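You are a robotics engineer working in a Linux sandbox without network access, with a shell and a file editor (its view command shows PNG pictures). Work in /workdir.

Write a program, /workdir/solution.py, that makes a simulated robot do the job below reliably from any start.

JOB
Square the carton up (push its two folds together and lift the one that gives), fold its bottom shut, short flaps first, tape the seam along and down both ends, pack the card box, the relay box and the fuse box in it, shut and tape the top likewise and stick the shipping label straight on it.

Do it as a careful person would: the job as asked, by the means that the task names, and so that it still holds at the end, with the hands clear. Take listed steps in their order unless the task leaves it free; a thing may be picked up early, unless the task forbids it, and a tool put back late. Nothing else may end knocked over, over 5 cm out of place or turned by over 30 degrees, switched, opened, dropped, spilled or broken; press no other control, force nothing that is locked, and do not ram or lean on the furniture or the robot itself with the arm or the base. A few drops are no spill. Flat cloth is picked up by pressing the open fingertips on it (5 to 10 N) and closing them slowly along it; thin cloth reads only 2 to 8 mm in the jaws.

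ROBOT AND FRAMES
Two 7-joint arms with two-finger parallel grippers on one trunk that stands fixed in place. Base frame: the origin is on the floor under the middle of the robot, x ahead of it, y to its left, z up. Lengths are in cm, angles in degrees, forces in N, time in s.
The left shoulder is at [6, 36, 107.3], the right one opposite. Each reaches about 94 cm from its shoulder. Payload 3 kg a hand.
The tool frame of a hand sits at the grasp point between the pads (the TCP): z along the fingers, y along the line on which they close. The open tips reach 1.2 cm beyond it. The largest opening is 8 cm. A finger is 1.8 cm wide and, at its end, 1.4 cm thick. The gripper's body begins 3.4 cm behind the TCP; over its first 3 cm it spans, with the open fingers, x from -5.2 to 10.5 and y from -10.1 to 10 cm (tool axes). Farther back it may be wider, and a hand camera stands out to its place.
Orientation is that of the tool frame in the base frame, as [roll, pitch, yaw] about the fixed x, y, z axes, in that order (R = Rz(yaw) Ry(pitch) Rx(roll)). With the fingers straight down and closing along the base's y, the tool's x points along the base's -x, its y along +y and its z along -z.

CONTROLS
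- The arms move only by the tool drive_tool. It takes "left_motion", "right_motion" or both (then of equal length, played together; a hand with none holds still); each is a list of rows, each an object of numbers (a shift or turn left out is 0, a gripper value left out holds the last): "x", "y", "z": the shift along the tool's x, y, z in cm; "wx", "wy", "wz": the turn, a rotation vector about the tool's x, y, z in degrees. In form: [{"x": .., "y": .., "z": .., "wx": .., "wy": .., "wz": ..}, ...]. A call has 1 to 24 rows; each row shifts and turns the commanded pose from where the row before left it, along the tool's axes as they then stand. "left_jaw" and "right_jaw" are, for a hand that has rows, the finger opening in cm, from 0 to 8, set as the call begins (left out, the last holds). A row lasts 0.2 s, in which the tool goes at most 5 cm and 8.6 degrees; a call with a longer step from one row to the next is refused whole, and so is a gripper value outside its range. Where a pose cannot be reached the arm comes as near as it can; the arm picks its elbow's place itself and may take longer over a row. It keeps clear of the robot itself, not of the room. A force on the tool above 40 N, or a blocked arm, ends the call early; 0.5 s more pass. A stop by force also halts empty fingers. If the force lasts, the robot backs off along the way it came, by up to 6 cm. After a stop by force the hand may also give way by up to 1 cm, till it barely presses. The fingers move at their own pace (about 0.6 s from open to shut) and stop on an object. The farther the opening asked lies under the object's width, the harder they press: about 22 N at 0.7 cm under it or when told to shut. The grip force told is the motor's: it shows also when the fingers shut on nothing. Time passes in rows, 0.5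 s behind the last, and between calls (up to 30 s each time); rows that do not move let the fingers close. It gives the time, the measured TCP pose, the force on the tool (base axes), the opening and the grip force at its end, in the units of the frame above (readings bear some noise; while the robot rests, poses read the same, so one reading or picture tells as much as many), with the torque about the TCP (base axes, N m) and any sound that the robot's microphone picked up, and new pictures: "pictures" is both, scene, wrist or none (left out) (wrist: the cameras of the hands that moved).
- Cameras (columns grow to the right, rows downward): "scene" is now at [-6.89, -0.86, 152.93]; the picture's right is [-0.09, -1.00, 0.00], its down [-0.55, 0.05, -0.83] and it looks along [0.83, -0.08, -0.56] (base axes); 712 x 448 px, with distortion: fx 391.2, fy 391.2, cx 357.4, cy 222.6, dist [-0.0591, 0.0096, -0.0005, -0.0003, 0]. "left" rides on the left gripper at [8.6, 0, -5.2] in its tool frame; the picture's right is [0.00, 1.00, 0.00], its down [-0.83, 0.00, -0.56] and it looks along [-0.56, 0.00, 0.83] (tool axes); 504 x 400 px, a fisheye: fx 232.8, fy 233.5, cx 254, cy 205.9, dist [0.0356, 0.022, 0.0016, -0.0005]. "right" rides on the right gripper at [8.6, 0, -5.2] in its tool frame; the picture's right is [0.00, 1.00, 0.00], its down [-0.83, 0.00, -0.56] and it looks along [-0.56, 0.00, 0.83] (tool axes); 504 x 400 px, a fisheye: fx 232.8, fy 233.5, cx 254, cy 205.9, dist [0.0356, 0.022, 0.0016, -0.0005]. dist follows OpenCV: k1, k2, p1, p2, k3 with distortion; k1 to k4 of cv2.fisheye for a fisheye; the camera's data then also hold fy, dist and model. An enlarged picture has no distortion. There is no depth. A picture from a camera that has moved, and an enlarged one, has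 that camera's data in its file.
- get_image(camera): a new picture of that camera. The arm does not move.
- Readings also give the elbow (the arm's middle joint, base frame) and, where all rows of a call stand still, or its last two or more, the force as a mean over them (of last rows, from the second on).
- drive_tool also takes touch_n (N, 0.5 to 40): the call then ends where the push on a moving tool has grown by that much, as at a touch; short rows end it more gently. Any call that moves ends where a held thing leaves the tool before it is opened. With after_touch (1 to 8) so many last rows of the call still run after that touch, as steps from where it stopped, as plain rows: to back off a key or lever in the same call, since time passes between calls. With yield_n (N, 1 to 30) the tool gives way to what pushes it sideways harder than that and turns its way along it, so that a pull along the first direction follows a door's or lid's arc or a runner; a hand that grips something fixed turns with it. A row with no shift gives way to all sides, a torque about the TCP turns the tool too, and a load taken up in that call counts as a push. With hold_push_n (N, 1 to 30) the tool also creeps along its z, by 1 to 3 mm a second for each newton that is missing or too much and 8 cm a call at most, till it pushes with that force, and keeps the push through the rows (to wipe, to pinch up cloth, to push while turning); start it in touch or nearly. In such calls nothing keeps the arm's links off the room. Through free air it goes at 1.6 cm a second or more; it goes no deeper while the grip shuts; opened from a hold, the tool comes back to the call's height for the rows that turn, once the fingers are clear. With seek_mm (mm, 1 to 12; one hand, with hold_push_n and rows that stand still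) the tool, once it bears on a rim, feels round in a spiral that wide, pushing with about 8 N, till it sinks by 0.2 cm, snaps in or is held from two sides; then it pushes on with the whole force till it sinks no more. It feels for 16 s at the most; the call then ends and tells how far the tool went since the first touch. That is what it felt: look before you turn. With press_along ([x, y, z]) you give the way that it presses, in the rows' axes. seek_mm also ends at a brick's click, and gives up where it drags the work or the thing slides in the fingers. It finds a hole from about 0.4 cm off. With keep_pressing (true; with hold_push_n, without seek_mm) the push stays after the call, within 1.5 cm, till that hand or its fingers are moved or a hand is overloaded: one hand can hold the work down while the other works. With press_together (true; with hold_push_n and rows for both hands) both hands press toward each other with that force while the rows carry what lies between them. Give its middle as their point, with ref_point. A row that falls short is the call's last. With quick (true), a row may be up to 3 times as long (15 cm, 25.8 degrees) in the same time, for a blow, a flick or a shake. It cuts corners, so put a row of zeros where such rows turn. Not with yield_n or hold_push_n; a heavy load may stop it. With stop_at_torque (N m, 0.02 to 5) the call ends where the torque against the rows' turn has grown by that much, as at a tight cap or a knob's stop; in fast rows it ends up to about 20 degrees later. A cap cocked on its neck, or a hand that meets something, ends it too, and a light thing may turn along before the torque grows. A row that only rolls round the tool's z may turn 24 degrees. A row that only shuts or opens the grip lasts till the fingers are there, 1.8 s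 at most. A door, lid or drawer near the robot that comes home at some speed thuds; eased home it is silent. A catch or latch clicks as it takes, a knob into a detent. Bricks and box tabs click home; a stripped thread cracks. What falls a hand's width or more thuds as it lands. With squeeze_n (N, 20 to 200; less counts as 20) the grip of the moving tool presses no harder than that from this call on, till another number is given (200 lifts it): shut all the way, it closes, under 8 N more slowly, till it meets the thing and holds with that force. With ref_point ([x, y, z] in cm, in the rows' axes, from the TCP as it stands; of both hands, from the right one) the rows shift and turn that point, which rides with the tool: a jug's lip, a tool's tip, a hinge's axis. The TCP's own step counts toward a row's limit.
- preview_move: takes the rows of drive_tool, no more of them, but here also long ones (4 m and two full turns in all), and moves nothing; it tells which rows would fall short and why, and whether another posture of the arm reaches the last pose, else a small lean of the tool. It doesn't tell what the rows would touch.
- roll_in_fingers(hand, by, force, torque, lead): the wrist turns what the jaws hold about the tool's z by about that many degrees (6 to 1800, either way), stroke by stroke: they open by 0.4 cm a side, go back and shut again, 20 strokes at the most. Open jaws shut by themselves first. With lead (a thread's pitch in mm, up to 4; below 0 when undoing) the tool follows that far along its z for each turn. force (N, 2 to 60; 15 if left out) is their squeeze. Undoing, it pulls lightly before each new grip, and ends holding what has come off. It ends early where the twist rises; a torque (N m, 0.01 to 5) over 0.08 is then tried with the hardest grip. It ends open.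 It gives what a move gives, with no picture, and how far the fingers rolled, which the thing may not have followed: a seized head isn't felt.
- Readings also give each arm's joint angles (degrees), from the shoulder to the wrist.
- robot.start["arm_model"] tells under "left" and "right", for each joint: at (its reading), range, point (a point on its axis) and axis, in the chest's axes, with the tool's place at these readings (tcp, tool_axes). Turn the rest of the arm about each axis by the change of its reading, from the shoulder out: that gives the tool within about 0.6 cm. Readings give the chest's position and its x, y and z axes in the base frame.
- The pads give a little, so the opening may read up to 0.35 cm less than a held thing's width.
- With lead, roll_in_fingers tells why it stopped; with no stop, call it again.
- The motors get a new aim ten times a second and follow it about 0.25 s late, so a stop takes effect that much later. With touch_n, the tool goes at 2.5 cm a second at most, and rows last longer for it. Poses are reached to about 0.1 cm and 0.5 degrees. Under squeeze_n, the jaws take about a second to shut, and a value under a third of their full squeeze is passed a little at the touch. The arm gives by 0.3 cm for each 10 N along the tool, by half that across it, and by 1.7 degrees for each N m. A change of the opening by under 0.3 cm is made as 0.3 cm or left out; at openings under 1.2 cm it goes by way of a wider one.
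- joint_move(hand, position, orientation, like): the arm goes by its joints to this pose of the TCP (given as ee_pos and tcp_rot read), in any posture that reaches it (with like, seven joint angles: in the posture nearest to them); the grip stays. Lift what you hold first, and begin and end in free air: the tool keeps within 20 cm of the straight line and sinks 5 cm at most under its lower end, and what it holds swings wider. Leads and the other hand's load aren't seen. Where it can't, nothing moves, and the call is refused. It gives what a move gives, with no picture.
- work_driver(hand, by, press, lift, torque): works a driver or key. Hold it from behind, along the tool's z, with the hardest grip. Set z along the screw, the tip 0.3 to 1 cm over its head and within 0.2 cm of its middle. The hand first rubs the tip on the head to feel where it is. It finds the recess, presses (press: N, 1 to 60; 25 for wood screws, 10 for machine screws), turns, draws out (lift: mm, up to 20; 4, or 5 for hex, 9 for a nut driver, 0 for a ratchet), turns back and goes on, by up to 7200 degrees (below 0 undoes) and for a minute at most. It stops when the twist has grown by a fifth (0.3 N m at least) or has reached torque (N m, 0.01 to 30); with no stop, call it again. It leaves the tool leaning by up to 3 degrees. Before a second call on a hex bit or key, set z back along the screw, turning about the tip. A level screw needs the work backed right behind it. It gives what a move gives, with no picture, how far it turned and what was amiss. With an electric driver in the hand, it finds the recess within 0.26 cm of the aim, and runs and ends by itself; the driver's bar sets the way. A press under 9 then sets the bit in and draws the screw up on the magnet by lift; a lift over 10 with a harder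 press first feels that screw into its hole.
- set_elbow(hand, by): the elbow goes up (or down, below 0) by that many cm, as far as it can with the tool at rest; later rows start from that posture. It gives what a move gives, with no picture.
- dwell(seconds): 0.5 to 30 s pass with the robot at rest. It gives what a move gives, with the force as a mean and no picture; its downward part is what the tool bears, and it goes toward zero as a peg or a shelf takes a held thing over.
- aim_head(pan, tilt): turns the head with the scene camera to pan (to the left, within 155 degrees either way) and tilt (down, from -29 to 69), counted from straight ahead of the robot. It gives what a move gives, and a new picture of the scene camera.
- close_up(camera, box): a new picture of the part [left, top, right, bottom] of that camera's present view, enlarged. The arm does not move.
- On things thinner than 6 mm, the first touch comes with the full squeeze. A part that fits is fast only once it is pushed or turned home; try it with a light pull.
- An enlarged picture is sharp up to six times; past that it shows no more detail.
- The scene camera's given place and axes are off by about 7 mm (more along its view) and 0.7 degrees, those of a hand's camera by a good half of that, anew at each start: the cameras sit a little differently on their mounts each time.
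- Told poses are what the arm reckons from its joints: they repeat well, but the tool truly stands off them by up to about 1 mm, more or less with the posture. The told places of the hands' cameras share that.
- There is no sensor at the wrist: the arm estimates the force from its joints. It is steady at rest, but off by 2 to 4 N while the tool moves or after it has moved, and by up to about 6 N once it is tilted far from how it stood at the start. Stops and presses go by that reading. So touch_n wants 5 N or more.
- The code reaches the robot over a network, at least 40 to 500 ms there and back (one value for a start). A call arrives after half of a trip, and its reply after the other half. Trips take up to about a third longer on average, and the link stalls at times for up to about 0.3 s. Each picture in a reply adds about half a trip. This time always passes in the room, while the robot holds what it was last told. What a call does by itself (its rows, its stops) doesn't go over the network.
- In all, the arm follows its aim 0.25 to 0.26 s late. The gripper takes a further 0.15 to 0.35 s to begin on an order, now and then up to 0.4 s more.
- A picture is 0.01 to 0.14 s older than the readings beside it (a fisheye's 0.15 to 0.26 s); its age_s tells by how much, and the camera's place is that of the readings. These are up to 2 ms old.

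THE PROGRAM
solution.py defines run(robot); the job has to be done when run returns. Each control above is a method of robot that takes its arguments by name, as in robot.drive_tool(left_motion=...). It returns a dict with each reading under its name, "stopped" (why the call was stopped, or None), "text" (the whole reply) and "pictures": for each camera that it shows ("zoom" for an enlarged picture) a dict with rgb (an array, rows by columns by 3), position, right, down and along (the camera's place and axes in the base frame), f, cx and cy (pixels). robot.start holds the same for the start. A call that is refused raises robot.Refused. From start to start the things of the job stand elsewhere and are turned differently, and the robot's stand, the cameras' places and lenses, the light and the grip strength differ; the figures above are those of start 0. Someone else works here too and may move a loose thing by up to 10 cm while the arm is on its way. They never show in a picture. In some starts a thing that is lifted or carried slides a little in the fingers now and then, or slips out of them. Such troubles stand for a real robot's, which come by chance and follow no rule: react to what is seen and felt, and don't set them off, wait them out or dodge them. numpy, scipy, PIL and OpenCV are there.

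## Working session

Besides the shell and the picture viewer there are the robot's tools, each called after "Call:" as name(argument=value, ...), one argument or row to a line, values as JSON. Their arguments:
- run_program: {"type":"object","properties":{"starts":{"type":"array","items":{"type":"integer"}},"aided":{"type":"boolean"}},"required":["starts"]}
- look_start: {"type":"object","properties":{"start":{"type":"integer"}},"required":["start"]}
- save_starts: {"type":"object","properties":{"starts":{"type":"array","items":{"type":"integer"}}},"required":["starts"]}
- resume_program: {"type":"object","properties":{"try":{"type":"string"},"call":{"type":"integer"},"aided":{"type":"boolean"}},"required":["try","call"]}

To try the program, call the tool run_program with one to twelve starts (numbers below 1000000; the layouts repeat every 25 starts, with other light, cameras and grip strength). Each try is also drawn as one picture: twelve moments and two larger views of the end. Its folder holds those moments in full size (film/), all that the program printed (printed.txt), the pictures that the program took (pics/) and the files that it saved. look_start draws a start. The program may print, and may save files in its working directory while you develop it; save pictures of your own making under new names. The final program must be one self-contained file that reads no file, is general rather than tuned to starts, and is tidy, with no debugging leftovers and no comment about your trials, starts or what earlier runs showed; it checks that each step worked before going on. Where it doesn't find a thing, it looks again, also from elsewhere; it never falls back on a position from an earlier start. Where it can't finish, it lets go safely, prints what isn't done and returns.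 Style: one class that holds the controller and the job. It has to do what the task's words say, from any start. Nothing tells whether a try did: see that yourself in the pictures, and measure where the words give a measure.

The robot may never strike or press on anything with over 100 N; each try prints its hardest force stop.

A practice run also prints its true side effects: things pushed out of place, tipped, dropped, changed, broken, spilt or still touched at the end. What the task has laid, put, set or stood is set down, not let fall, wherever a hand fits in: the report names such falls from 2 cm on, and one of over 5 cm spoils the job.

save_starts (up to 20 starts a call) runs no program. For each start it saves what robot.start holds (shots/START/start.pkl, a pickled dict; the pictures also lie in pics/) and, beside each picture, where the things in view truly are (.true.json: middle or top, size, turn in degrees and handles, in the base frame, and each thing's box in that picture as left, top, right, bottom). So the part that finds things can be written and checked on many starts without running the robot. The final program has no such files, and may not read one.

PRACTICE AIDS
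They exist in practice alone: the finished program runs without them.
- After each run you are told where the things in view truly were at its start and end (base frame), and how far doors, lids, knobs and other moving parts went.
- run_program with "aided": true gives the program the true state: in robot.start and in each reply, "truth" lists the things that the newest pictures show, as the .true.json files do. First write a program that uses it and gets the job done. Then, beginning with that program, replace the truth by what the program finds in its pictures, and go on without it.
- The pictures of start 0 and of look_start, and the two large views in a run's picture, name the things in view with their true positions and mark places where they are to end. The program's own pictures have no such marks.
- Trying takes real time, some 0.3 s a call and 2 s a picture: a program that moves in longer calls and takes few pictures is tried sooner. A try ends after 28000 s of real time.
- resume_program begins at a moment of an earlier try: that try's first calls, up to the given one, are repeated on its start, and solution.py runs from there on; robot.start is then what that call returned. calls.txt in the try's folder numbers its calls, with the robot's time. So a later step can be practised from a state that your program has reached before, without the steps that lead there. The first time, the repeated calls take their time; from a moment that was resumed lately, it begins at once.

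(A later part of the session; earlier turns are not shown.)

```bash
cd /workdir; ls; ls src dev; wc -l src/*.py; cat src/a_head.py src/b_geo.py
```

```text
dev
pics
runs
shots
solution.py
src
start0
t_list.py
dev:
ana.py
build.py
cal.pkl
hook.py
kin.py
lay.py
lib.py
lib0.py
log.sh
mk.sh
plan.py
sheet.py
sv.py
t1.py
t2.py
t3.py
t4.py
t5.py
vt.py

src:
a_head.py
b_geo.py
c_vis.py
d_ctl.py
e_box.py
f_erect.py
z_run.py
   41 src/a_head.py
  254 src/b_geo.py
  165 src/c_vis.py
  241 src/d_ctl.py
   91 src/e_box.py
  118 src/f_erect.py
   13 src/z_run.py
  923 total
"""Erects, packs, tapes and labels a carton with two arms.

Lengths are in cm, angles in degrees and forces in N, all in the robot's base frame.
Every thing is modelled as a set of cuboids. The same models serve to find the things
by their outlines in the pictures and to keep the hands clear of them.
"""
import itertools
import math

import cv2
import numpy as np
from scipy.optimize import least_squares
from scipy.spatial.transform import Rotation

LEFT, RIGHT = 'left', 'right'
HANDS = (LEFT, RIGHT)
SIDE = {LEFT: 1, RIGHT: -1}
TABLE = 74.0
UP = np.array([0.0, 0.0, 1.0])
DOWN = np.diag([-1.0, 1.0, -1.0])       # tool axes: fingers down, camera toward the robot
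TIP = 1.2                               # from the tool's centre to the fingertips

# The carton: half its inner length, width and wall height, its board and its flaps.
HALF_L, HALF_W, HALF_H, BOARD, FLAP = 12.0, 8.5, 5.05, 0.35, 8.6
BOTTOM_RIM, TOP_RIM = TABLE + 18.7, TABLE + 10.3    # its upper hinges when it is upside down, and upright
BOXES = {'card box': (15.0, 5.4, 3.6), 'relay box': (10.5, 4.8, 2.8), 'fuse box': (8.5, 4.2, 3.2)}
LABEL, FEEDER = (11.4, 7.6), (11.8, 12.0, 7.5)

# The tape gun, in its own axes: from the handle to the roller, toward the roll, and up.
GUN_Z = TABLE + 2.9
ROLL, ROLLER, HANDLE = np.array([3.68, 1.05, 0]), np.array([14.15, -5.05, 0]), np.array([-5.0, -1.7, 0.2])

# Where the hands wait and look from (x, y, z, yaw), and where each thing is looked for (x, y, yaws).
PARK = {LEFT: (42, 52, 110, 0), RIGHT: (42, -60, 110, 0)}
LOOKOUTS = {RIGHT: ((66, -40, 106, 0), (70, -36, 102, 90), (76, -30, 106, 170)),
            LEFT: ((66, 0, 106, 0), (66, -4, 100, -90), (70, -4, 106, -170))}
ZONES = {'carton': ((56, 88), (-45, -2), range(-40, 41, 5)), 'label': ((70, 102), (-16, 26), range(-60, 61, 10)),
         'gun': ((64, 100), (-88, -42), range(-50, 61, 10)), 'fuse box': ((55, 100), (-22, 42), range(0, 180, 10)),
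         'relay box': ((55, 100), (-22, 42), range(0, 180, 10)), 'card box': ((55, 100), (-22, 42), range(0, 360, 10))}


# ---------------------------------------------------------------- geometry

def vec(*values):
    return np.array(values, float)


def unit(v):
    return v / np.linalg.norm(v, axis=-1, keepdims=True)


def sin(angle):
    return math.sin(math.radians(angle))


def cos(angle):
    return math.cos(math.radians(angle))


def rx(a):
    return np.array([[1, 0, 0], [0, cos(a), -sin(a)], [0, sin(a), cos(a)]])


def ry(a):
    return np.array([[cos(a), 0, sin(a)], [0, 1, 0], [-sin(a), 0, cos(a)]])


def rz(a):
    return np.array([[cos(a), -sin(a), 0], [sin(a), cos(a), 0], [0, 0, 1]])


def wrap(angle, period=360):
    return (angle + period / 2) % period - period / 2


def turn_between(a, b):
    """Rotation vector, in degrees and in a's axes, that turns axes a into axes b."""
    return Rotation.from_matrix(a.T @ b).as_rotvec(degrees=True)


def turned(axes, turn):
    return axes @ Rotation.from_rotvec(turn, degrees=True).as_matrix()


def cuboid(centre, half, axes=np.eye(3)):
    """A cuboid as the 3 x 4 map of the cube from -1 to 1."""
    return np.column_stack([axes * half, centre])


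def disc(centre, radius, half_height, slabs=8):
    half = (radius * cos(90 / slabs), radius * sin(90 / slabs), half_height)
    return [cuboid(centre, half, rz(180 * i / slabs)) for i in range(slabs)]


def placed(parts, position, axes):
    parts = axes @ np.array(parts)
    parts[:, :, 3] += position
    return parts


def on_table(parts, pose, z=TABLE):
    return placed(parts, vec(pose[0], pose[1], z), rz(pose[2]))


def within(frame, pose):
    """A hand's pose in the base frame, given one in a frame (x, y, yaw) that lies on the floor."""
    return vec(frame[0], frame[1], 0) + rz(frame[2]) @ pose[0], rz(frame[2]) @ pose[1]


def moved(frame, x=0.0, y=0.0, yaw=0.0):
    return vec(*within(frame, (vec(x, y, 0), DOWN))[0][:2], frame[2] + yaw)


def raised(pose, by):
    return pose[0] + by * UP, pose[1]


def between(a, b, share):
    return a[0] + share * (b[0] - a[0]), turned(a[1], share * turn_between(a[1], b[1]))


def gap(parts, others):
    """The least distance between two sets of cuboids, or a little less; below 0 where they overlap."""
    a, b = (np.swapaxes(p, 2, 3) for p in np.broadcast_arrays(parts[:, None], others[None]))
    edges = np.concatenate([a[:, :, :3], b[:, :, :3]], 2)
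    crossed = np.cross(a[:, :, :3, None], b[:, :, None, :3]).reshape(*a.shape[:2], 9, 3)
    ways = np.swapaxes(unit(np.concatenate([edges, crossed], 2) + 1e-9), 2, 3)
    return (abs((a - b)[:, :, 3:] @ ways) - abs(edges @ ways).sum(2, keepdims=True)).max(3).min()


def pierced(parts, eye, points):
    """Whether the line of sight to each point passes through one of the cuboids."""
    hit = np.zeros(len(points), bool)
    for part in parts:
        inverse = np.linalg.inv(part[:, :3])
        start, way = inverse @ (eye - part[:, 3]), (points - eye) @ inverse.T + 1e-12
        a, b = (-1 - start) / way, (1 - start) / way
        hit |= np.maximum(np.minimum(a, b).max(1), 0) < np.maximum(a, b).min(1)
    return hit


def edge_points(parts, spacing):
    """Points along all edges: their cuboid's number, their place on the cube and their edge's axis."""
    number, place, axis = [], [], []
    for i, part in enumerate(parts):
        for k in range(3):
            count = int(2 * np.linalg.norm(part[:, k]) / spacing + 0.5)
            along = (2 * np.arange(count) + 1) / max(count, 1) - 1
            for a, b in itertools.product((-1, 1), repeat=2):
                place.append(np.roll(np.column_stack([along, along * 0 + a, along * 0 + b]), k, 1))
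                number += [i] * count
                axis += [k] * count
    place = np.vstack(place)
    return np.array(number), np.column_stack([place, np.ones(len(place))]), np.array(axis)


def points_of(parts, number, place):
    return np.einsum('nij,nj->ni', parts[number], place)


def skeleton(parts):
    return points_of(parts, *edge_points(parts, 0.7)[:2])


# ---------------------------------------------------------------- models

def carton_parts(corner=90.0, upper=(0, 0, 0, 0), lower=(0, 0, 0, 0)):
    """Walls and flaps round the middle of a carton whose length lies along x.

    corner is the angle between its walls. The flaps are listed right, far, left, near;
    their angles count inward from straight.
    """
    along, across = vec(HALF_L, 0, 0), HALF_W * vec(cos(corner), sin(corner), 0)
    parts = []
    for i, (middle, half) in enumerate(((-across, along), (along, across), (across, -along), (-along, -across))):
        width = np.linalg.norm(half)
        axes = rz(math.degrees(math.atan2(half[1], half[0])))
        middle = middle - axes[:, 1] * BOARD / 2
        hinge = HALF_H - BOARD * (i % 2)
        parts.append(cuboid(middle, (width, BOARD / 2, hinge), axes))
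        for way, angle in ((1, upper[i]), (-1, lower[i])):
            flap = axes @ rx(-way * angle)
            centre = middle + way * (hinge * UP + FLAP / 2 * flap[:, 2])
            parts.append(cuboid(centre, (width - BOARD, BOARD / 2, FLAP / 2), flap))
    return np.array(parts)


def lying_carton(pose, corner=2.0):
    """The carton on its side, flat unless corner says otherwise. pose is that of the wall it lies on."""
    middle = vec(0, -HALF_W * cos(corner), BOARD + HALF_W * sin(corner))
    return on_table(placed(carton_parts(corner), middle, rz(-90) @ rx(90)), pose)


def standing_carton(pose, rim, flaps):
    """The carton with its upper hinges at the height rim: on its shut bottom, or on its open top flaps."""
    lower = 90 if rim == TOP_RIM else 0
    return on_table(carton_parts(90, flaps, [lower] * 4), pose, rim - HALF_H)


def box_parts(name, pose):
    size = vec(*BOXES[name])
    return on_table([cuboid(size[2] / 2 * UP, size / 2)], pose)


def sheet_parts(size, pose, z):
    return on_table([cuboid(0 * UP, (size[0] / 2, size[1] / 2, 0.02))], pose, z)


def feeder_parts(label_pose):
    size = vec(*FEEDER)
    feeder = on_table([cuboid((2.6, 0, size[2] / 2 - 0.1), size / 2)], label_pose)
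    return np.vstack([feeder, sheet_parts(LABEL, label_pose, TABLE + size[2])])


def red_gun_parts(pose):
    return on_table([cuboid((-8.73, -1.69, -0.11), (6.38, 0.94, 1.52))] + disc(ROLL + 2.4 * UP, 3.7, 0.05), pose, GUN_Z)


def gun_parts(pose):
    parts = [cuboid((-9.2, -1.7, 0), (6.15, 1.1, 1.5)), cuboid((11, -3.7, 0), (4.3, 2.6, 2.9))]
    return on_table(parts + disc(ROLL, 5.4, 2.6, 4), pose, GUN_Z)


def shapes_of(name, pose):
    """The parts by which a loose thing is recognised, each with its colour."""
    if name == 'card box':
        return [(box_parts(name, pose), 'black'), (sheet_parts((3.7, 3.2), moved(pose, 5), TABLE + 3.6), 'white')]
    if name == 'relay box':
        return [(sheet_parts(BOXES[name], pose, TABLE + BOXES[name][2]), 'white')]
    if name == 'fuse box':
        return [(box_parts(name, pose), 'yellow')]
    if name == 'label':
        return [(sheet_parts(LABEL, pose, TABLE + FEEDER[2]), 'white')]
    return [(red_gun_parts(pose), 'red')]


def hand_parts(pose, opening):
    parts = [cuboid((0, 0, -7.55), (2.2, 10.1, 3.95)), cuboid((-4.1, 0, -6.55), (1.1, 1.6, 1.85)),
             cuboid((9.15, 0, -6.8), (1.65, 1.3, 1.7)), cuboid((0, 0, -17), (4.2, 4.2, 5.7))]
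    for side in (1, -1):
        parts += [cuboid((0, side * (opening / 2 + 0.7), 0), (0.9, 0.7, TIP)),
                  cuboid((0, side * (opening / 2 + 1.1), -2.6), (1.0, 1.1, 1.0))]
    return placed(parts, *pose)


# ---------------------------------------------------------------- poses of the hands

def leaning(hand, tilt):
    """Tool axes with the jaws along x, the camera outward and the fingertips leading inward by tilt."""
    return rx(-SIDE[hand] * tilt) @ rz(-SIDE[hand] * 90) @ DOWN


def tip_at(point, axes, edge=0.0):
    """The pose that puts the fingertips at the point; edge is along their width."""
    return point - axes @ vec(edge, 0, TIP), axes


def at_fold(hand, x, inward, z, tilt=8.0):
    """The fingertips' leading edge at the flat carton's fold, in the carton's frame."""
    fold = HALF_L if hand == LEFT else -HALF_L - 2 * HALF_W
    return tip_at(vec(x, fold - SIDE[hand] * inward, z), leaning(hand, tilt), -0.9)


def sideways(hand, middle, roll, half, droop=0.0):
    """The fingertips against a wall that is half away from middle. At roll 0 the camera is on top."""
    side, droop = SIDE[hand], droop * cos(roll)
    axes = ry(roll) @ rx(side * 90) @ rz(side * 90) @ ry(-droop)
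    return tip_at(middle + vec(0, side * (half + 0.9 * abs(sin(droop))), 0), axes)


def from_shoulder(hand, place):
    return place - vec(6, 36 * SIDE[hand], 107.3)


def bearing(hand, place):
    x, y, _ = from_shoulder(hand, place)
    return math.degrees(math.atan2(y, x))


def wrist_angle(hand, pose):
    """About what the last joint reads when the fingers point down in this pose."""
    yaw = math.degrees(math.atan2(-pose[1][0, 1], pose[1][1, 1]))
    return wrap(SIDE[hand] * (yaw - bearing(hand, pose[0])) + 45) - 45


def stretch(hand, pose):
    """How far the arm's wrist is from its shoulder, as a share of what is comfortable."""
    x, y, z = from_shoulder(hand, pose[0]) @ pose[1]
    return math.hypot(math.hypot(x, y) - 8.8, z - 20.7) / 70.3


def reachable(hand, pose):
    return stretch(hand, pose) < 1 and -190 < wrist_angle(hand, pose) < 100
```

```bash
cd /workdir; cat src/c_vis.py src/d_ctl.py
```

```text
# ---------------------------------------------------------------- vision

def ramp(x, low, high):
    return np.clip((x - low) / (high - low), 0, 1)


def likeness(rgb, colour):
    """How much each pixel has the named colour, from 0 to 1. The table's grey is (1, 1, 1) in rgb."""
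    r, g, b = np.moveaxis(rgb, -1, 0)
    light, warm, red = (r + g + b) / 3, (r - b) / (r + b + 0.15), (r - g) / (r + g + 0.15)
    if colour == 'brown':
        return ramp(warm, 0.02, 0.21)
    if colour == 'black':
        return ramp(np.log(b + 0.01), 0, -1.0) * np.maximum(ramp(red, 0.09, 0.06), ramp(r, 0.5, 0.4))
    if colour == 'white':
        return ramp(light, 1.0, 1.8)
    if colour == 'yellow':
        return ramp(warm - 2.2 * np.maximum(red, 0), 0.02, 0.3)
    if colour == 'orange':
        return ramp(red, 0.02, 0.17)
    return ramp(red - 0.4 * np.maximum(warm, 0), 0.02, 0.2)


def eye_of(view, mounts):
    """The camera's place and axes, corrected by what is known of its mounting error."""
    error = mounts[view['camera']]
    return view['position'] + view['axes'] @ error[:3], turned(view['axes'], error[3:])


def pixels(view, mounts, points):
    eye, axes = eye_of(view, mounts)
    x, y, z = np.moveaxis((points - eye) @ axes, -1, 0)
    k = view.get('dist')
    if view.get('model') == 'fisheye':
        r = np.hypot(x, y) + 1e-9
        t = np.arctan2(r, z)
        gain = t * (1 + k[0] * t ** 2 + k[1] * t ** 4 + k[2] * t ** 6 + k[3] * t ** 8) / r
        a, b = x * gain, y * gain
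    else:
        a, b = x / np.maximum(z, 1e-3), y / np.maximum(z, 1e-3)
        if k is not None:
            r2 = np.minimum(a * a + b * b, 3)
            gain = 1 + k[0] * r2 + k[1] * r2 ** 2 + k[4] * r2 ** 3
            a, b = (a * gain + 2 * k[2] * a * b + k[3] * (r2 + 2 * a * a),
                    b * gain + 2 * k[3] * a * b + k[2] * (r2 + 2 * b * b))
    return view['f'] * a + view['cx'], view.get('fy', view['f']) * b + view['cy']


def colours_at(view, mounts, points):
    """The picture's colours at a two-dimensional array of points; NaN where it doesn't show them."""
    u, v = (np.float32(np.clip(c, -9, 9999)) for c in pixels(view, mounts, points))
    return cv2.remap(view['image'], u, v, cv2.INTER_LINEAR, borderValue=(np.nan,) * 3)


def floor_plan(corner, counts, step):
    x, y = np.indices(counts) * step
    return np.dstack([corner[0] + x, corner[1] + y, x * 0 + TABLE])


def table_grey(view, mounts, cast=None):
    """The table's colour in a picture; cast is that colour in an earlier one of the same camera."""
    rgb = colours_at(view, mounts, floor_plan((57, -80), (57, 154), 0.7)).reshape(-1, 3)
    rgb = rgb[rgb.sum(1) > 120]
    grey, slack = (np.ones(3), 0.16) if cast is None else (cast, 0.07)
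    for _ in range(4):
        r, g, b = (rgb / grey).T
        near = abs(r - b) < slack * (r + b)
        if slack < 0.1:
            near &= abs(np.log(g + 1e-3)) < 0.45
        if near.sum() < 30:
            break
        grey, slack = np.median(rgb[near], 0), 0.07
    return grey


def search(view, mounts, shapes, zone, yaws, hidden=()):
    """Roughly, the pose (x, y, yaw) within zone at which the outlines of shapes(pose) best hold their colours."""
    eye, step, rim = eye_of(view, mounts)[0], 0.4, 3
    pose, score = vec(np.mean(zone[0]), np.mean(zone[1]), 0), -1
    cube = np.array([(*corner, 1) for corner in itertools.product((-1, 1), repeat=3)]).T
    for _ in range(3):
        matches = 0
        for i, (_, colour) in enumerate(shapes(pose)):
            rays = np.array([np.moveaxis(shapes(vec(*pose[:2], yaw))[i][0] @ cube, 1, 2) for yaw in yaws]) - eye
            shadows = (eye + rays * (TABLE - eye[2]) / rays[..., 2:])[..., :2] - pose[:2]
            low = shadows.min((0, 1, 2)) - (rim + 1) * step
            size = np.int32((shadows.max((0, 1, 2)) - low) / step) + rim + 2
            plan = floor_plan(np.array(zone)[:, 0] + low, np.int32(np.ptp(zone, axis=1) / step) + size, step)
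            seen = np.float32(np.nan_to_num(likeness(colours_at(view, mounts, plan), colour), nan=0.1))
            seen[pierced(hidden, eye, plan.reshape(-1, 3)).reshape(seen.shape)] = 0.1
            patterns = []
            for shadow in np.int32((shadows - low)[..., ::-1] / step * 16):
                inside = np.zeros(size, np.uint8)
                for corners in shadow:
                    cv2.fillConvexPoly(inside, cv2.convexHull(corners), 1, shift=4)
                ring = cv2.dilate(inside, np.ones((3, 3), np.uint8), iterations=rim) - inside
                patterns.append(np.float32(inside / inside.sum() - ring / ring.sum()))
            matches = matches + np.array([cv2.matchTemplate(seen, p, cv2.TM_CCORR) for p in patterns])
        turn, row, column = np.unravel_index(matches.argmax(), matches.shape)
        pose, score = vec(zone[0][0] + row * step, zone[1][0] + column * step, yaws[turn]), matches.max() / (i + 1)
    return pose, score


def outline(view, mounts, parts, colour, reach, hidden=()):
    """Looks for the colour's edge within reach of the parts' outline.

    Returns the outline's points where it is found (as cuboid number and place), the normals
    of the planes of sight through the edge in the camera's axes, and how many points were tried.
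    """
    eye, axes = eye_of(view, mounts)
    number, place, axis = edge_points(parts, 0.5)
    points, tangent = points_of(parts, number, place), parts[number, :, axis]
    normal = unit(np.cross(tangent, points - eye))
    ahead, behind = (pierced(parts, eye, points + side * 0.01 * normal) for side in (1, -1))
    normal[ahead] *= -1
    keep = (ahead != behind) & ~pierced(parts, eye, points + 0.8 * normal) & ~pierced(hidden, eye, points)
    number, place, points, tangent, normal = (a[keep] for a in (number, place, points, tangent, normal))
    if not keep.any():
        return number, place, normal, 0
    pixel = np.linalg.norm(points - eye, axis=1).mean() / view['f']
    step, flank = max(pixel / 2, reach / 16), 6
    count = int(reach / step) + 2
    offsets = step * (np.arange(2 * (count + flank)) - count - flank + 0.5)
    profile = likeness(colours_at(view, mounts, points[:, None] + normal[:, None] * offsets[:, None]), colour)
    shown = np.isfinite(profile).all(1)
    total = np.pad(np.cumsum(np.nan_to_num(profile), 1), ((0, 0), (1, 0)))
    drop = (2 * total[:, flank:-flank] - total[:, :-2 * flank] - total[:, 2 * flank:]) / flank
    best = drop.argmax(1)
    a, b, c = (drop[np.arange(len(best)), np.clip(best + i, 0, 2 * count)] for i in (-1, 0, 1))
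    found = shown & (b > 0.2) & (best > 0) & (best < 2 * count)
    offset = step * (best - count + 0.5 * (a - c) / np.minimum(a - 2 * b + c, -1e-6))
    planes = unit(np.cross(tangent, points + normal * offset[:, None] - eye)) @ axes
    return number[found], place[found], planes[found], shown.sum()


def refine(views, mounts, shapes, start, slack, reaches, hidden=()):
    """Fits numbers to the outlines in the views.

    shapes(numbers) gives a list of (parts, colour); mounts may be a function of the numbers too.
    slack is how far each number may be from its start. Returns the numbers and the share of the
    outline that agrees with the pictures.
    """
    mounts_of = mounts if callable(mounts) else lambda _: mounts
    start, slack = np.array(start, float), np.array(slack, float)
    numbers, share = start, 0.0
    for reach in reaches:
        edges = [(view, i, outline(view, mounts_of(numbers), parts, colour, reach, hidden))
                 for view in views for i, (parts, colour) in enumerate(shapes(numbers))]

        def misses(trial):
            models, rows = shapes(trial), []
            for view, i, (number, place, planes, _) in edges:
                eye, axes = eye_of(view, mounts_of(trial))
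                rows.append(((points_of(models[i][0], number, place) - eye) @ axes * planes).sum(1))
            return np.concatenate(rows)

        def costs(trial):
            miss = misses(trial) / (0.25 * reach)
            return np.concatenate([0.5 * np.sign(miss) * np.sqrt(np.log1p(miss ** 2)), (trial - start) / slack])

        numbers = least_squares(costs, numbers, x_scale=slack, max_nfev=12, ftol=1e-3).x
        share = (abs(misses(numbers)) < 0.25).sum() / max(sum(edge[2][3] for edge in edges), 30)
    return numbers, share



# ---------------------------------------------------------------- the robot at work

class Packer:
    """Drives the two arms through the job. A step that goes wrong raises RuntimeError."""

    def __init__(self, robot):
        self.robot, self.reading, self.heard = robot, robot.start, ''
        self.aim = {hand: self.pose(hand) for hand in HANDS}
        self.mounts = {camera: np.zeros(6) for camera in (LEFT, RIGHT, 'scene')}
        self.grey, self.head = {}, None
        self.things = {}                # x, y and yaw of what stands on the table
        self.form = (lying_carton, 2.0)     # the carton's present shape: a model and its arguments
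        self.front = self.left_edge = self.bench = None

    # ------------------------------------------------------------ moving

    def pose(self, hand):
        turn = Rotation.from_euler('xyz', self.reading[hand + '_tcp_rot'], degrees=True)
        return vec(*self.reading[hand + '_ee_pos']), turn.as_matrix()

    def force(self, hand):
        return vec(*self.reading[hand + '_ft_force'])

    def opening(self, hand):
        return self.reading[hand + '_grip_width']

    def call(self, control, **arguments):
        reply = getattr(self.robot, control)(**arguments)
        if 'left_ee_pos' in reply:
            self.reading = reply
        self.heard += ' '.join(line for line in reply['text'].split('\n') if 'heard:' in line)
        return reply

    def move(self, ways, frame=(0, 0, 0), step=4.0, turn=8.0, jaws=None, touch=None):
        """Takes the hands together through their lists of poses, which are given in frame.

        With touch, a push of that size ends the move. Returns whether the move came to its end.
        """
        tracks = {hand: [self.aim[hand]] for hand in ways}
        for goals in zip(*ways.values()):
            legs = {hand: (tracks[hand][-1], within(frame, goal)) for hand, goal in zip(ways, goals)}
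            count = int(max(max(np.linalg.norm(a[0] - b[0]) / step, np.linalg.norm(turn_between(a[1], b[1])) / turn)
                            for a, b in legs.values())) + 1
            for hand, (a, b) in legs.items():
                tracks[hand] += [between(a, b, (i + 1) / count) for i in range(count)]
        for first in range(0, len(tracks[hand]) - 1, 24):
            arguments = {} if touch is None else {'touch_n': touch}
            for hand, track in tracks.items():
                part = track[first:first + 25]
                rows = [map(float, (*(b[0] - a[0]) @ a[1], *turn_between(a[1], b[1]))) for a, b in zip(part, part[1:])]
                arguments[hand + '_motion'] = [dict(zip(('x', 'y', 'z', 'wx', 'wy', 'wz'), row)) for row in rows]
                if jaws is not None:
                    arguments[hand + '_jaw'] = float(jaws)
                self.aim[hand] = part[-1]
            stopped = self.call('drive_tool', **arguments)['stopped']
            for hand in tracks:
                lag = np.linalg.norm(self.aim[hand][0] - self.pose(hand)[0]) - 0.06 * np.linalg.norm(self.force(hand))
                if stopped or lag > 0.5 or f'{hand} hand out of reach' in self.reading['text']:
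                    self.aim[hand] = self.pose(hand)
                if lag > 3 and not stopped:
                    raise RuntimeError(f'the {hand} hand fell short')
            if stopped and touch is None:
                raise RuntimeError(stopped)
            if stopped:
                return False
        return True

    def together(self, way, **options):
        return self.move({hand: way(hand) for hand in HANDS}, **options)

    def lift(self, hand, by, **options):
        return self.move({hand: [raised(self.aim[hand], by)]}, **options)

    def grip(self, hand, opening):
        self.move({hand: [self.aim[hand]] * 3}, jaws=opening)

    def aloft(self, hand, pose):
        """The pose lifted clear of all that is on the table, and drawn in as far as the arm's reach needs."""
        ceiling = max(100, skeleton(self.carton(vec(0, 0, 0)))[:, 2].max() + 9)
        place = vec(*pose[0][:2], max(pose[0][2], ceiling))
        while stretch(hand, (place, pose[1])) > 0.98:
            place -= unit(from_shoulder(hand, place) * (1, 1, 0))
        return place, pose[1]

    def reach(self, hand, pose, jaws=None):
        """Goes up, over by the joints into the arm's usual posture, and down to the pose."""
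        up, over = self.aloft(hand, self.aim[hand]), self.aloft(hand, pose)
        if up[0][2] > self.aim[hand][0][2] + 0.5:
            self.move({hand: [up]})
        posture = (-SIDE[hand] * bearing(hand, over[0]), 0, 0, 115, 0, 60, wrist_angle(hand, over))
        self.call('joint_move', hand=hand, position=over[0].tolist(), like=[float(angle) for angle in posture],
                  orientation=Rotation.from_matrix(over[1]).as_euler('xyz', degrees=True).tolist())
        self.aim[hand] = over
        if self.reading['stopped']:
            self.aim[hand] = self.pose(hand)
            raise RuntimeError(self.reading['stopped'])
        if jaws is not None or np.linalg.norm(over[0] - pose[0]) > 0.1:
            self.move({hand: [pose]}, jaws=jaws)

    def visit(self, hand, spot):
        pose = self.aloft(hand, (vec(*spot[:3]), rz(spot[3]) @ DOWN))
        if np.linalg.norm(pose[0] - self.aim[hand][0]) > 1:
            self.reach(hand, pose)

    def park(self, *hands):
        for hand in hands or HANDS:
            self.visit(hand, PARK[hand])

    def close_in(self, pose, frame, force, most):
        """Brings the hands together, each at pose(hand, inward), till they press with the force."""
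        def pressing():
            return (self.force(LEFT) - self.force(RIGHT)) @ rz(frame[2])[:, 1] / 2

        inward = 0.0
        while inward < most:
            self.together(lambda hand: [pose(hand, inward)], frame=frame, step=0.6)
            if pressing() > force - 1:
                return inward
            inward += np.clip((force - pressing()) / 20, 0.1, 0.6)
        raise RuntimeError('the carton is not between the hands')

    # ------------------------------------------------------------ looking

    def view(self, picture, camera):
        axes = np.column_stack([picture['right'], picture['down'], picture['along']])
        image = cv2.GaussianBlur(np.float32(picture['rgb']), (0, 0), 0.7)
        if camera in HANDS:     # leave out the lens's dark rim and the fingers
            row, column = np.indices(image.shape[:2])
            image[(np.hypot(column - picture['cx'], row - picture['cy']) > 255) | (row > 262)] = np.nan
        view = dict(picture, camera=camera, axes=Rotation.from_matrix(axes).as_matrix(), image=image)
        if camera not in self.grey:
            self.grey[camera] = np.float32(table_grey(view, self.mounts))
        image /= self.grey[camera]
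        return view

    def look(self, hand):
        self.call('dwell', seconds=0.5)
        return self.view(self.call('get_image', camera=hand)['pictures'][hand], hand)

    def zoom(self, points):
        """An enlarged picture from the head that shows the points."""
        spots = np.column_stack(pixels(self.head, self.mounts, np.array(points, float)))
        box = np.clip([spots.min(0) - 12, spots.max(0) + 12], 0, self.head['rgb'].shape[1::-1])
        return self.view(self.call('close_up', camera='scene', box=[int(b) for b in box.flat])['pictures']['zoom'], 'scene')

    def carton(self, pose):
        return self.form[0](pose, *self.form[1:])

    def shapes(self, name, pose):
        return [(self.carton(pose), 'brown')] if name == 'carton' else shapes_of(name, pose)

    def bulk(self, *but):
        """The parts of everything on the table but the named things."""
        models = {'carton': self.carton, 'label': feeder_parts, 'gun': gun_parts}
        parts = [models[name](pose) if name in models else box_parts(name, pose)
                 for name, pose in self.things.items() if name not in but]
        return np.vstack([np.zeros((0, 3, 4)), *parts])

    def settle(self, name, views, guess):
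        """Fits a thing's pose to the views, starting from a guess. Returns whether it is there."""
        pose, share = refine(views, self.mounts, lambda trial: self.shapes(name, trial), guess, (3, 3, 15),
                             (1.5, 0.6, 0.3), self.bulk(name))
        if share > 0.55:
            self.things[name] = pose
        return share > 0.55

    def locate(self, name, view):
        *zone, yaws = ZONES[name]
        if name == 'carton' and name in self.things:
            yaws = np.add(yaws, self.things[name][2])
        pose, score = search(view, self.mounts, lambda trial: self.shapes(name, trial), zone, yaws, self.bulk(name))
        return score > 0.3 and self.settle(name, [view], pose)

    def find(self, name):
        """Looks for a thing with the head: where it was, then all round. Failing that, the hands look."""
        self.park()
        if name in self.things:
            view = self.zoom(np.vstack([skeleton(parts) for parts, _ in self.shapes(name, self.things[name])]))
            if self.settle(name, [view], self.things[name]):
                return
        reach = skeleton(self.shapes(name, vec(0, 0, 0))[0][0])
        corners = [reach + (x, y, 0) for x, y in itertools.product(*ZONES[name][:2])]
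        if self.locate(name, self.zoom(np.vstack(corners))):
            return
        for hand, spots in LOOKOUTS.items():
            found = any(self.visit(hand, spot) or self.locate(name, self.look(hand)) for spot in spots)
            self.park(hand)
            if found:
                return
        raise RuntimeError(f'the {name} is not to be seen')

    def stayed(self, name, *hands):
        """A last look from the hands before they close in. Returns False if the thing is elsewhere by now."""
        before, aims = self.things[name], dict(self.aim)
        seen = self.settle(name, [self.look(hand) for hand in hands], before)
        if not seen:
            self.find(name)
        shift = self.things[name] - before
        same = np.hypot(*shift[:2]) < 1.2 and abs(wrap(shift[2])) < 6
        if same and not seen:
            for hand in hands:
                self.reach(hand, aims[hand])
        return same

    def calibrate(self):
        """Learns how the cameras sit on their mounts from seven views of the flat carton."""
        def mounts(numbers):
            return dict(self.mounts, left=numbers[:6], right=numbers[6:12])

        self.park()
        self.head = self.view(self.call('aim_head', pan=-14, tilt=42)['pictures']['scene'], 'scene')
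        views = []
        for hand, spots in LOOKOUTS.items():
            for spot in spots:
                self.visit(hand, spot)
                views.append(self.look(hand))
            self.park(hand)
        *zone, yaws = ZONES['carton']
        pose, _ = max((search(view, self.mounts, lambda trial: self.shapes('carton', trial), zone, yaws)
                       for view in views[::3]), key=lambda result: result[1])
        numbers, share = refine(views, mounts, lambda trial: self.shapes('carton', trial[12:]),
                                (*np.zeros(12), *pose), (*[0.25] * 12, 5, 5, 10), (2, 0.8, 0.4))
        flat = self.shapes('carton', numbers[12:])
        head, head_share = refine([self.zoom(skeleton(flat[0][0]))], lambda trial: {'scene': trial}, lambda _: flat,
                                  np.zeros(6), (0.4, 0.4, 0.7, 0.6, 0.6, 0.6), (6, 3, 1, 0.4))
        if min(share, head_share) < 0.85:
            raise RuntimeError('the pictures of the flat carton do not agree')
        self.mounts, self.things['carton'] = dict(mounts(numbers), scene=head), numbers[12:]

    def survey(self):
        """Finds the table's front and left edges and all things, and chooses the place of work."""
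        self.calibrate()
        profile = np.nanmedian(colours_at(self.head, self.mounts, floor_plan((49, -12), (140, 350), 0.1))[..., 1], 1)
        self.front = 49 + 0.1 * np.argmax(profile[:-6] - profile[6:])
        profile = np.nanmedian(colours_at(self.head, self.mounts, floor_plan((60, 24), (300, 280), 0.1))[..., 1], 0)
        self.left_edge = 23.3 + 0.1 * np.argmin(profile)
        self.bench = vec(min(self.front + 12.8, 70.5), -20, -6)
        for name in list(ZONES)[1:]:
            self.find(name)
```

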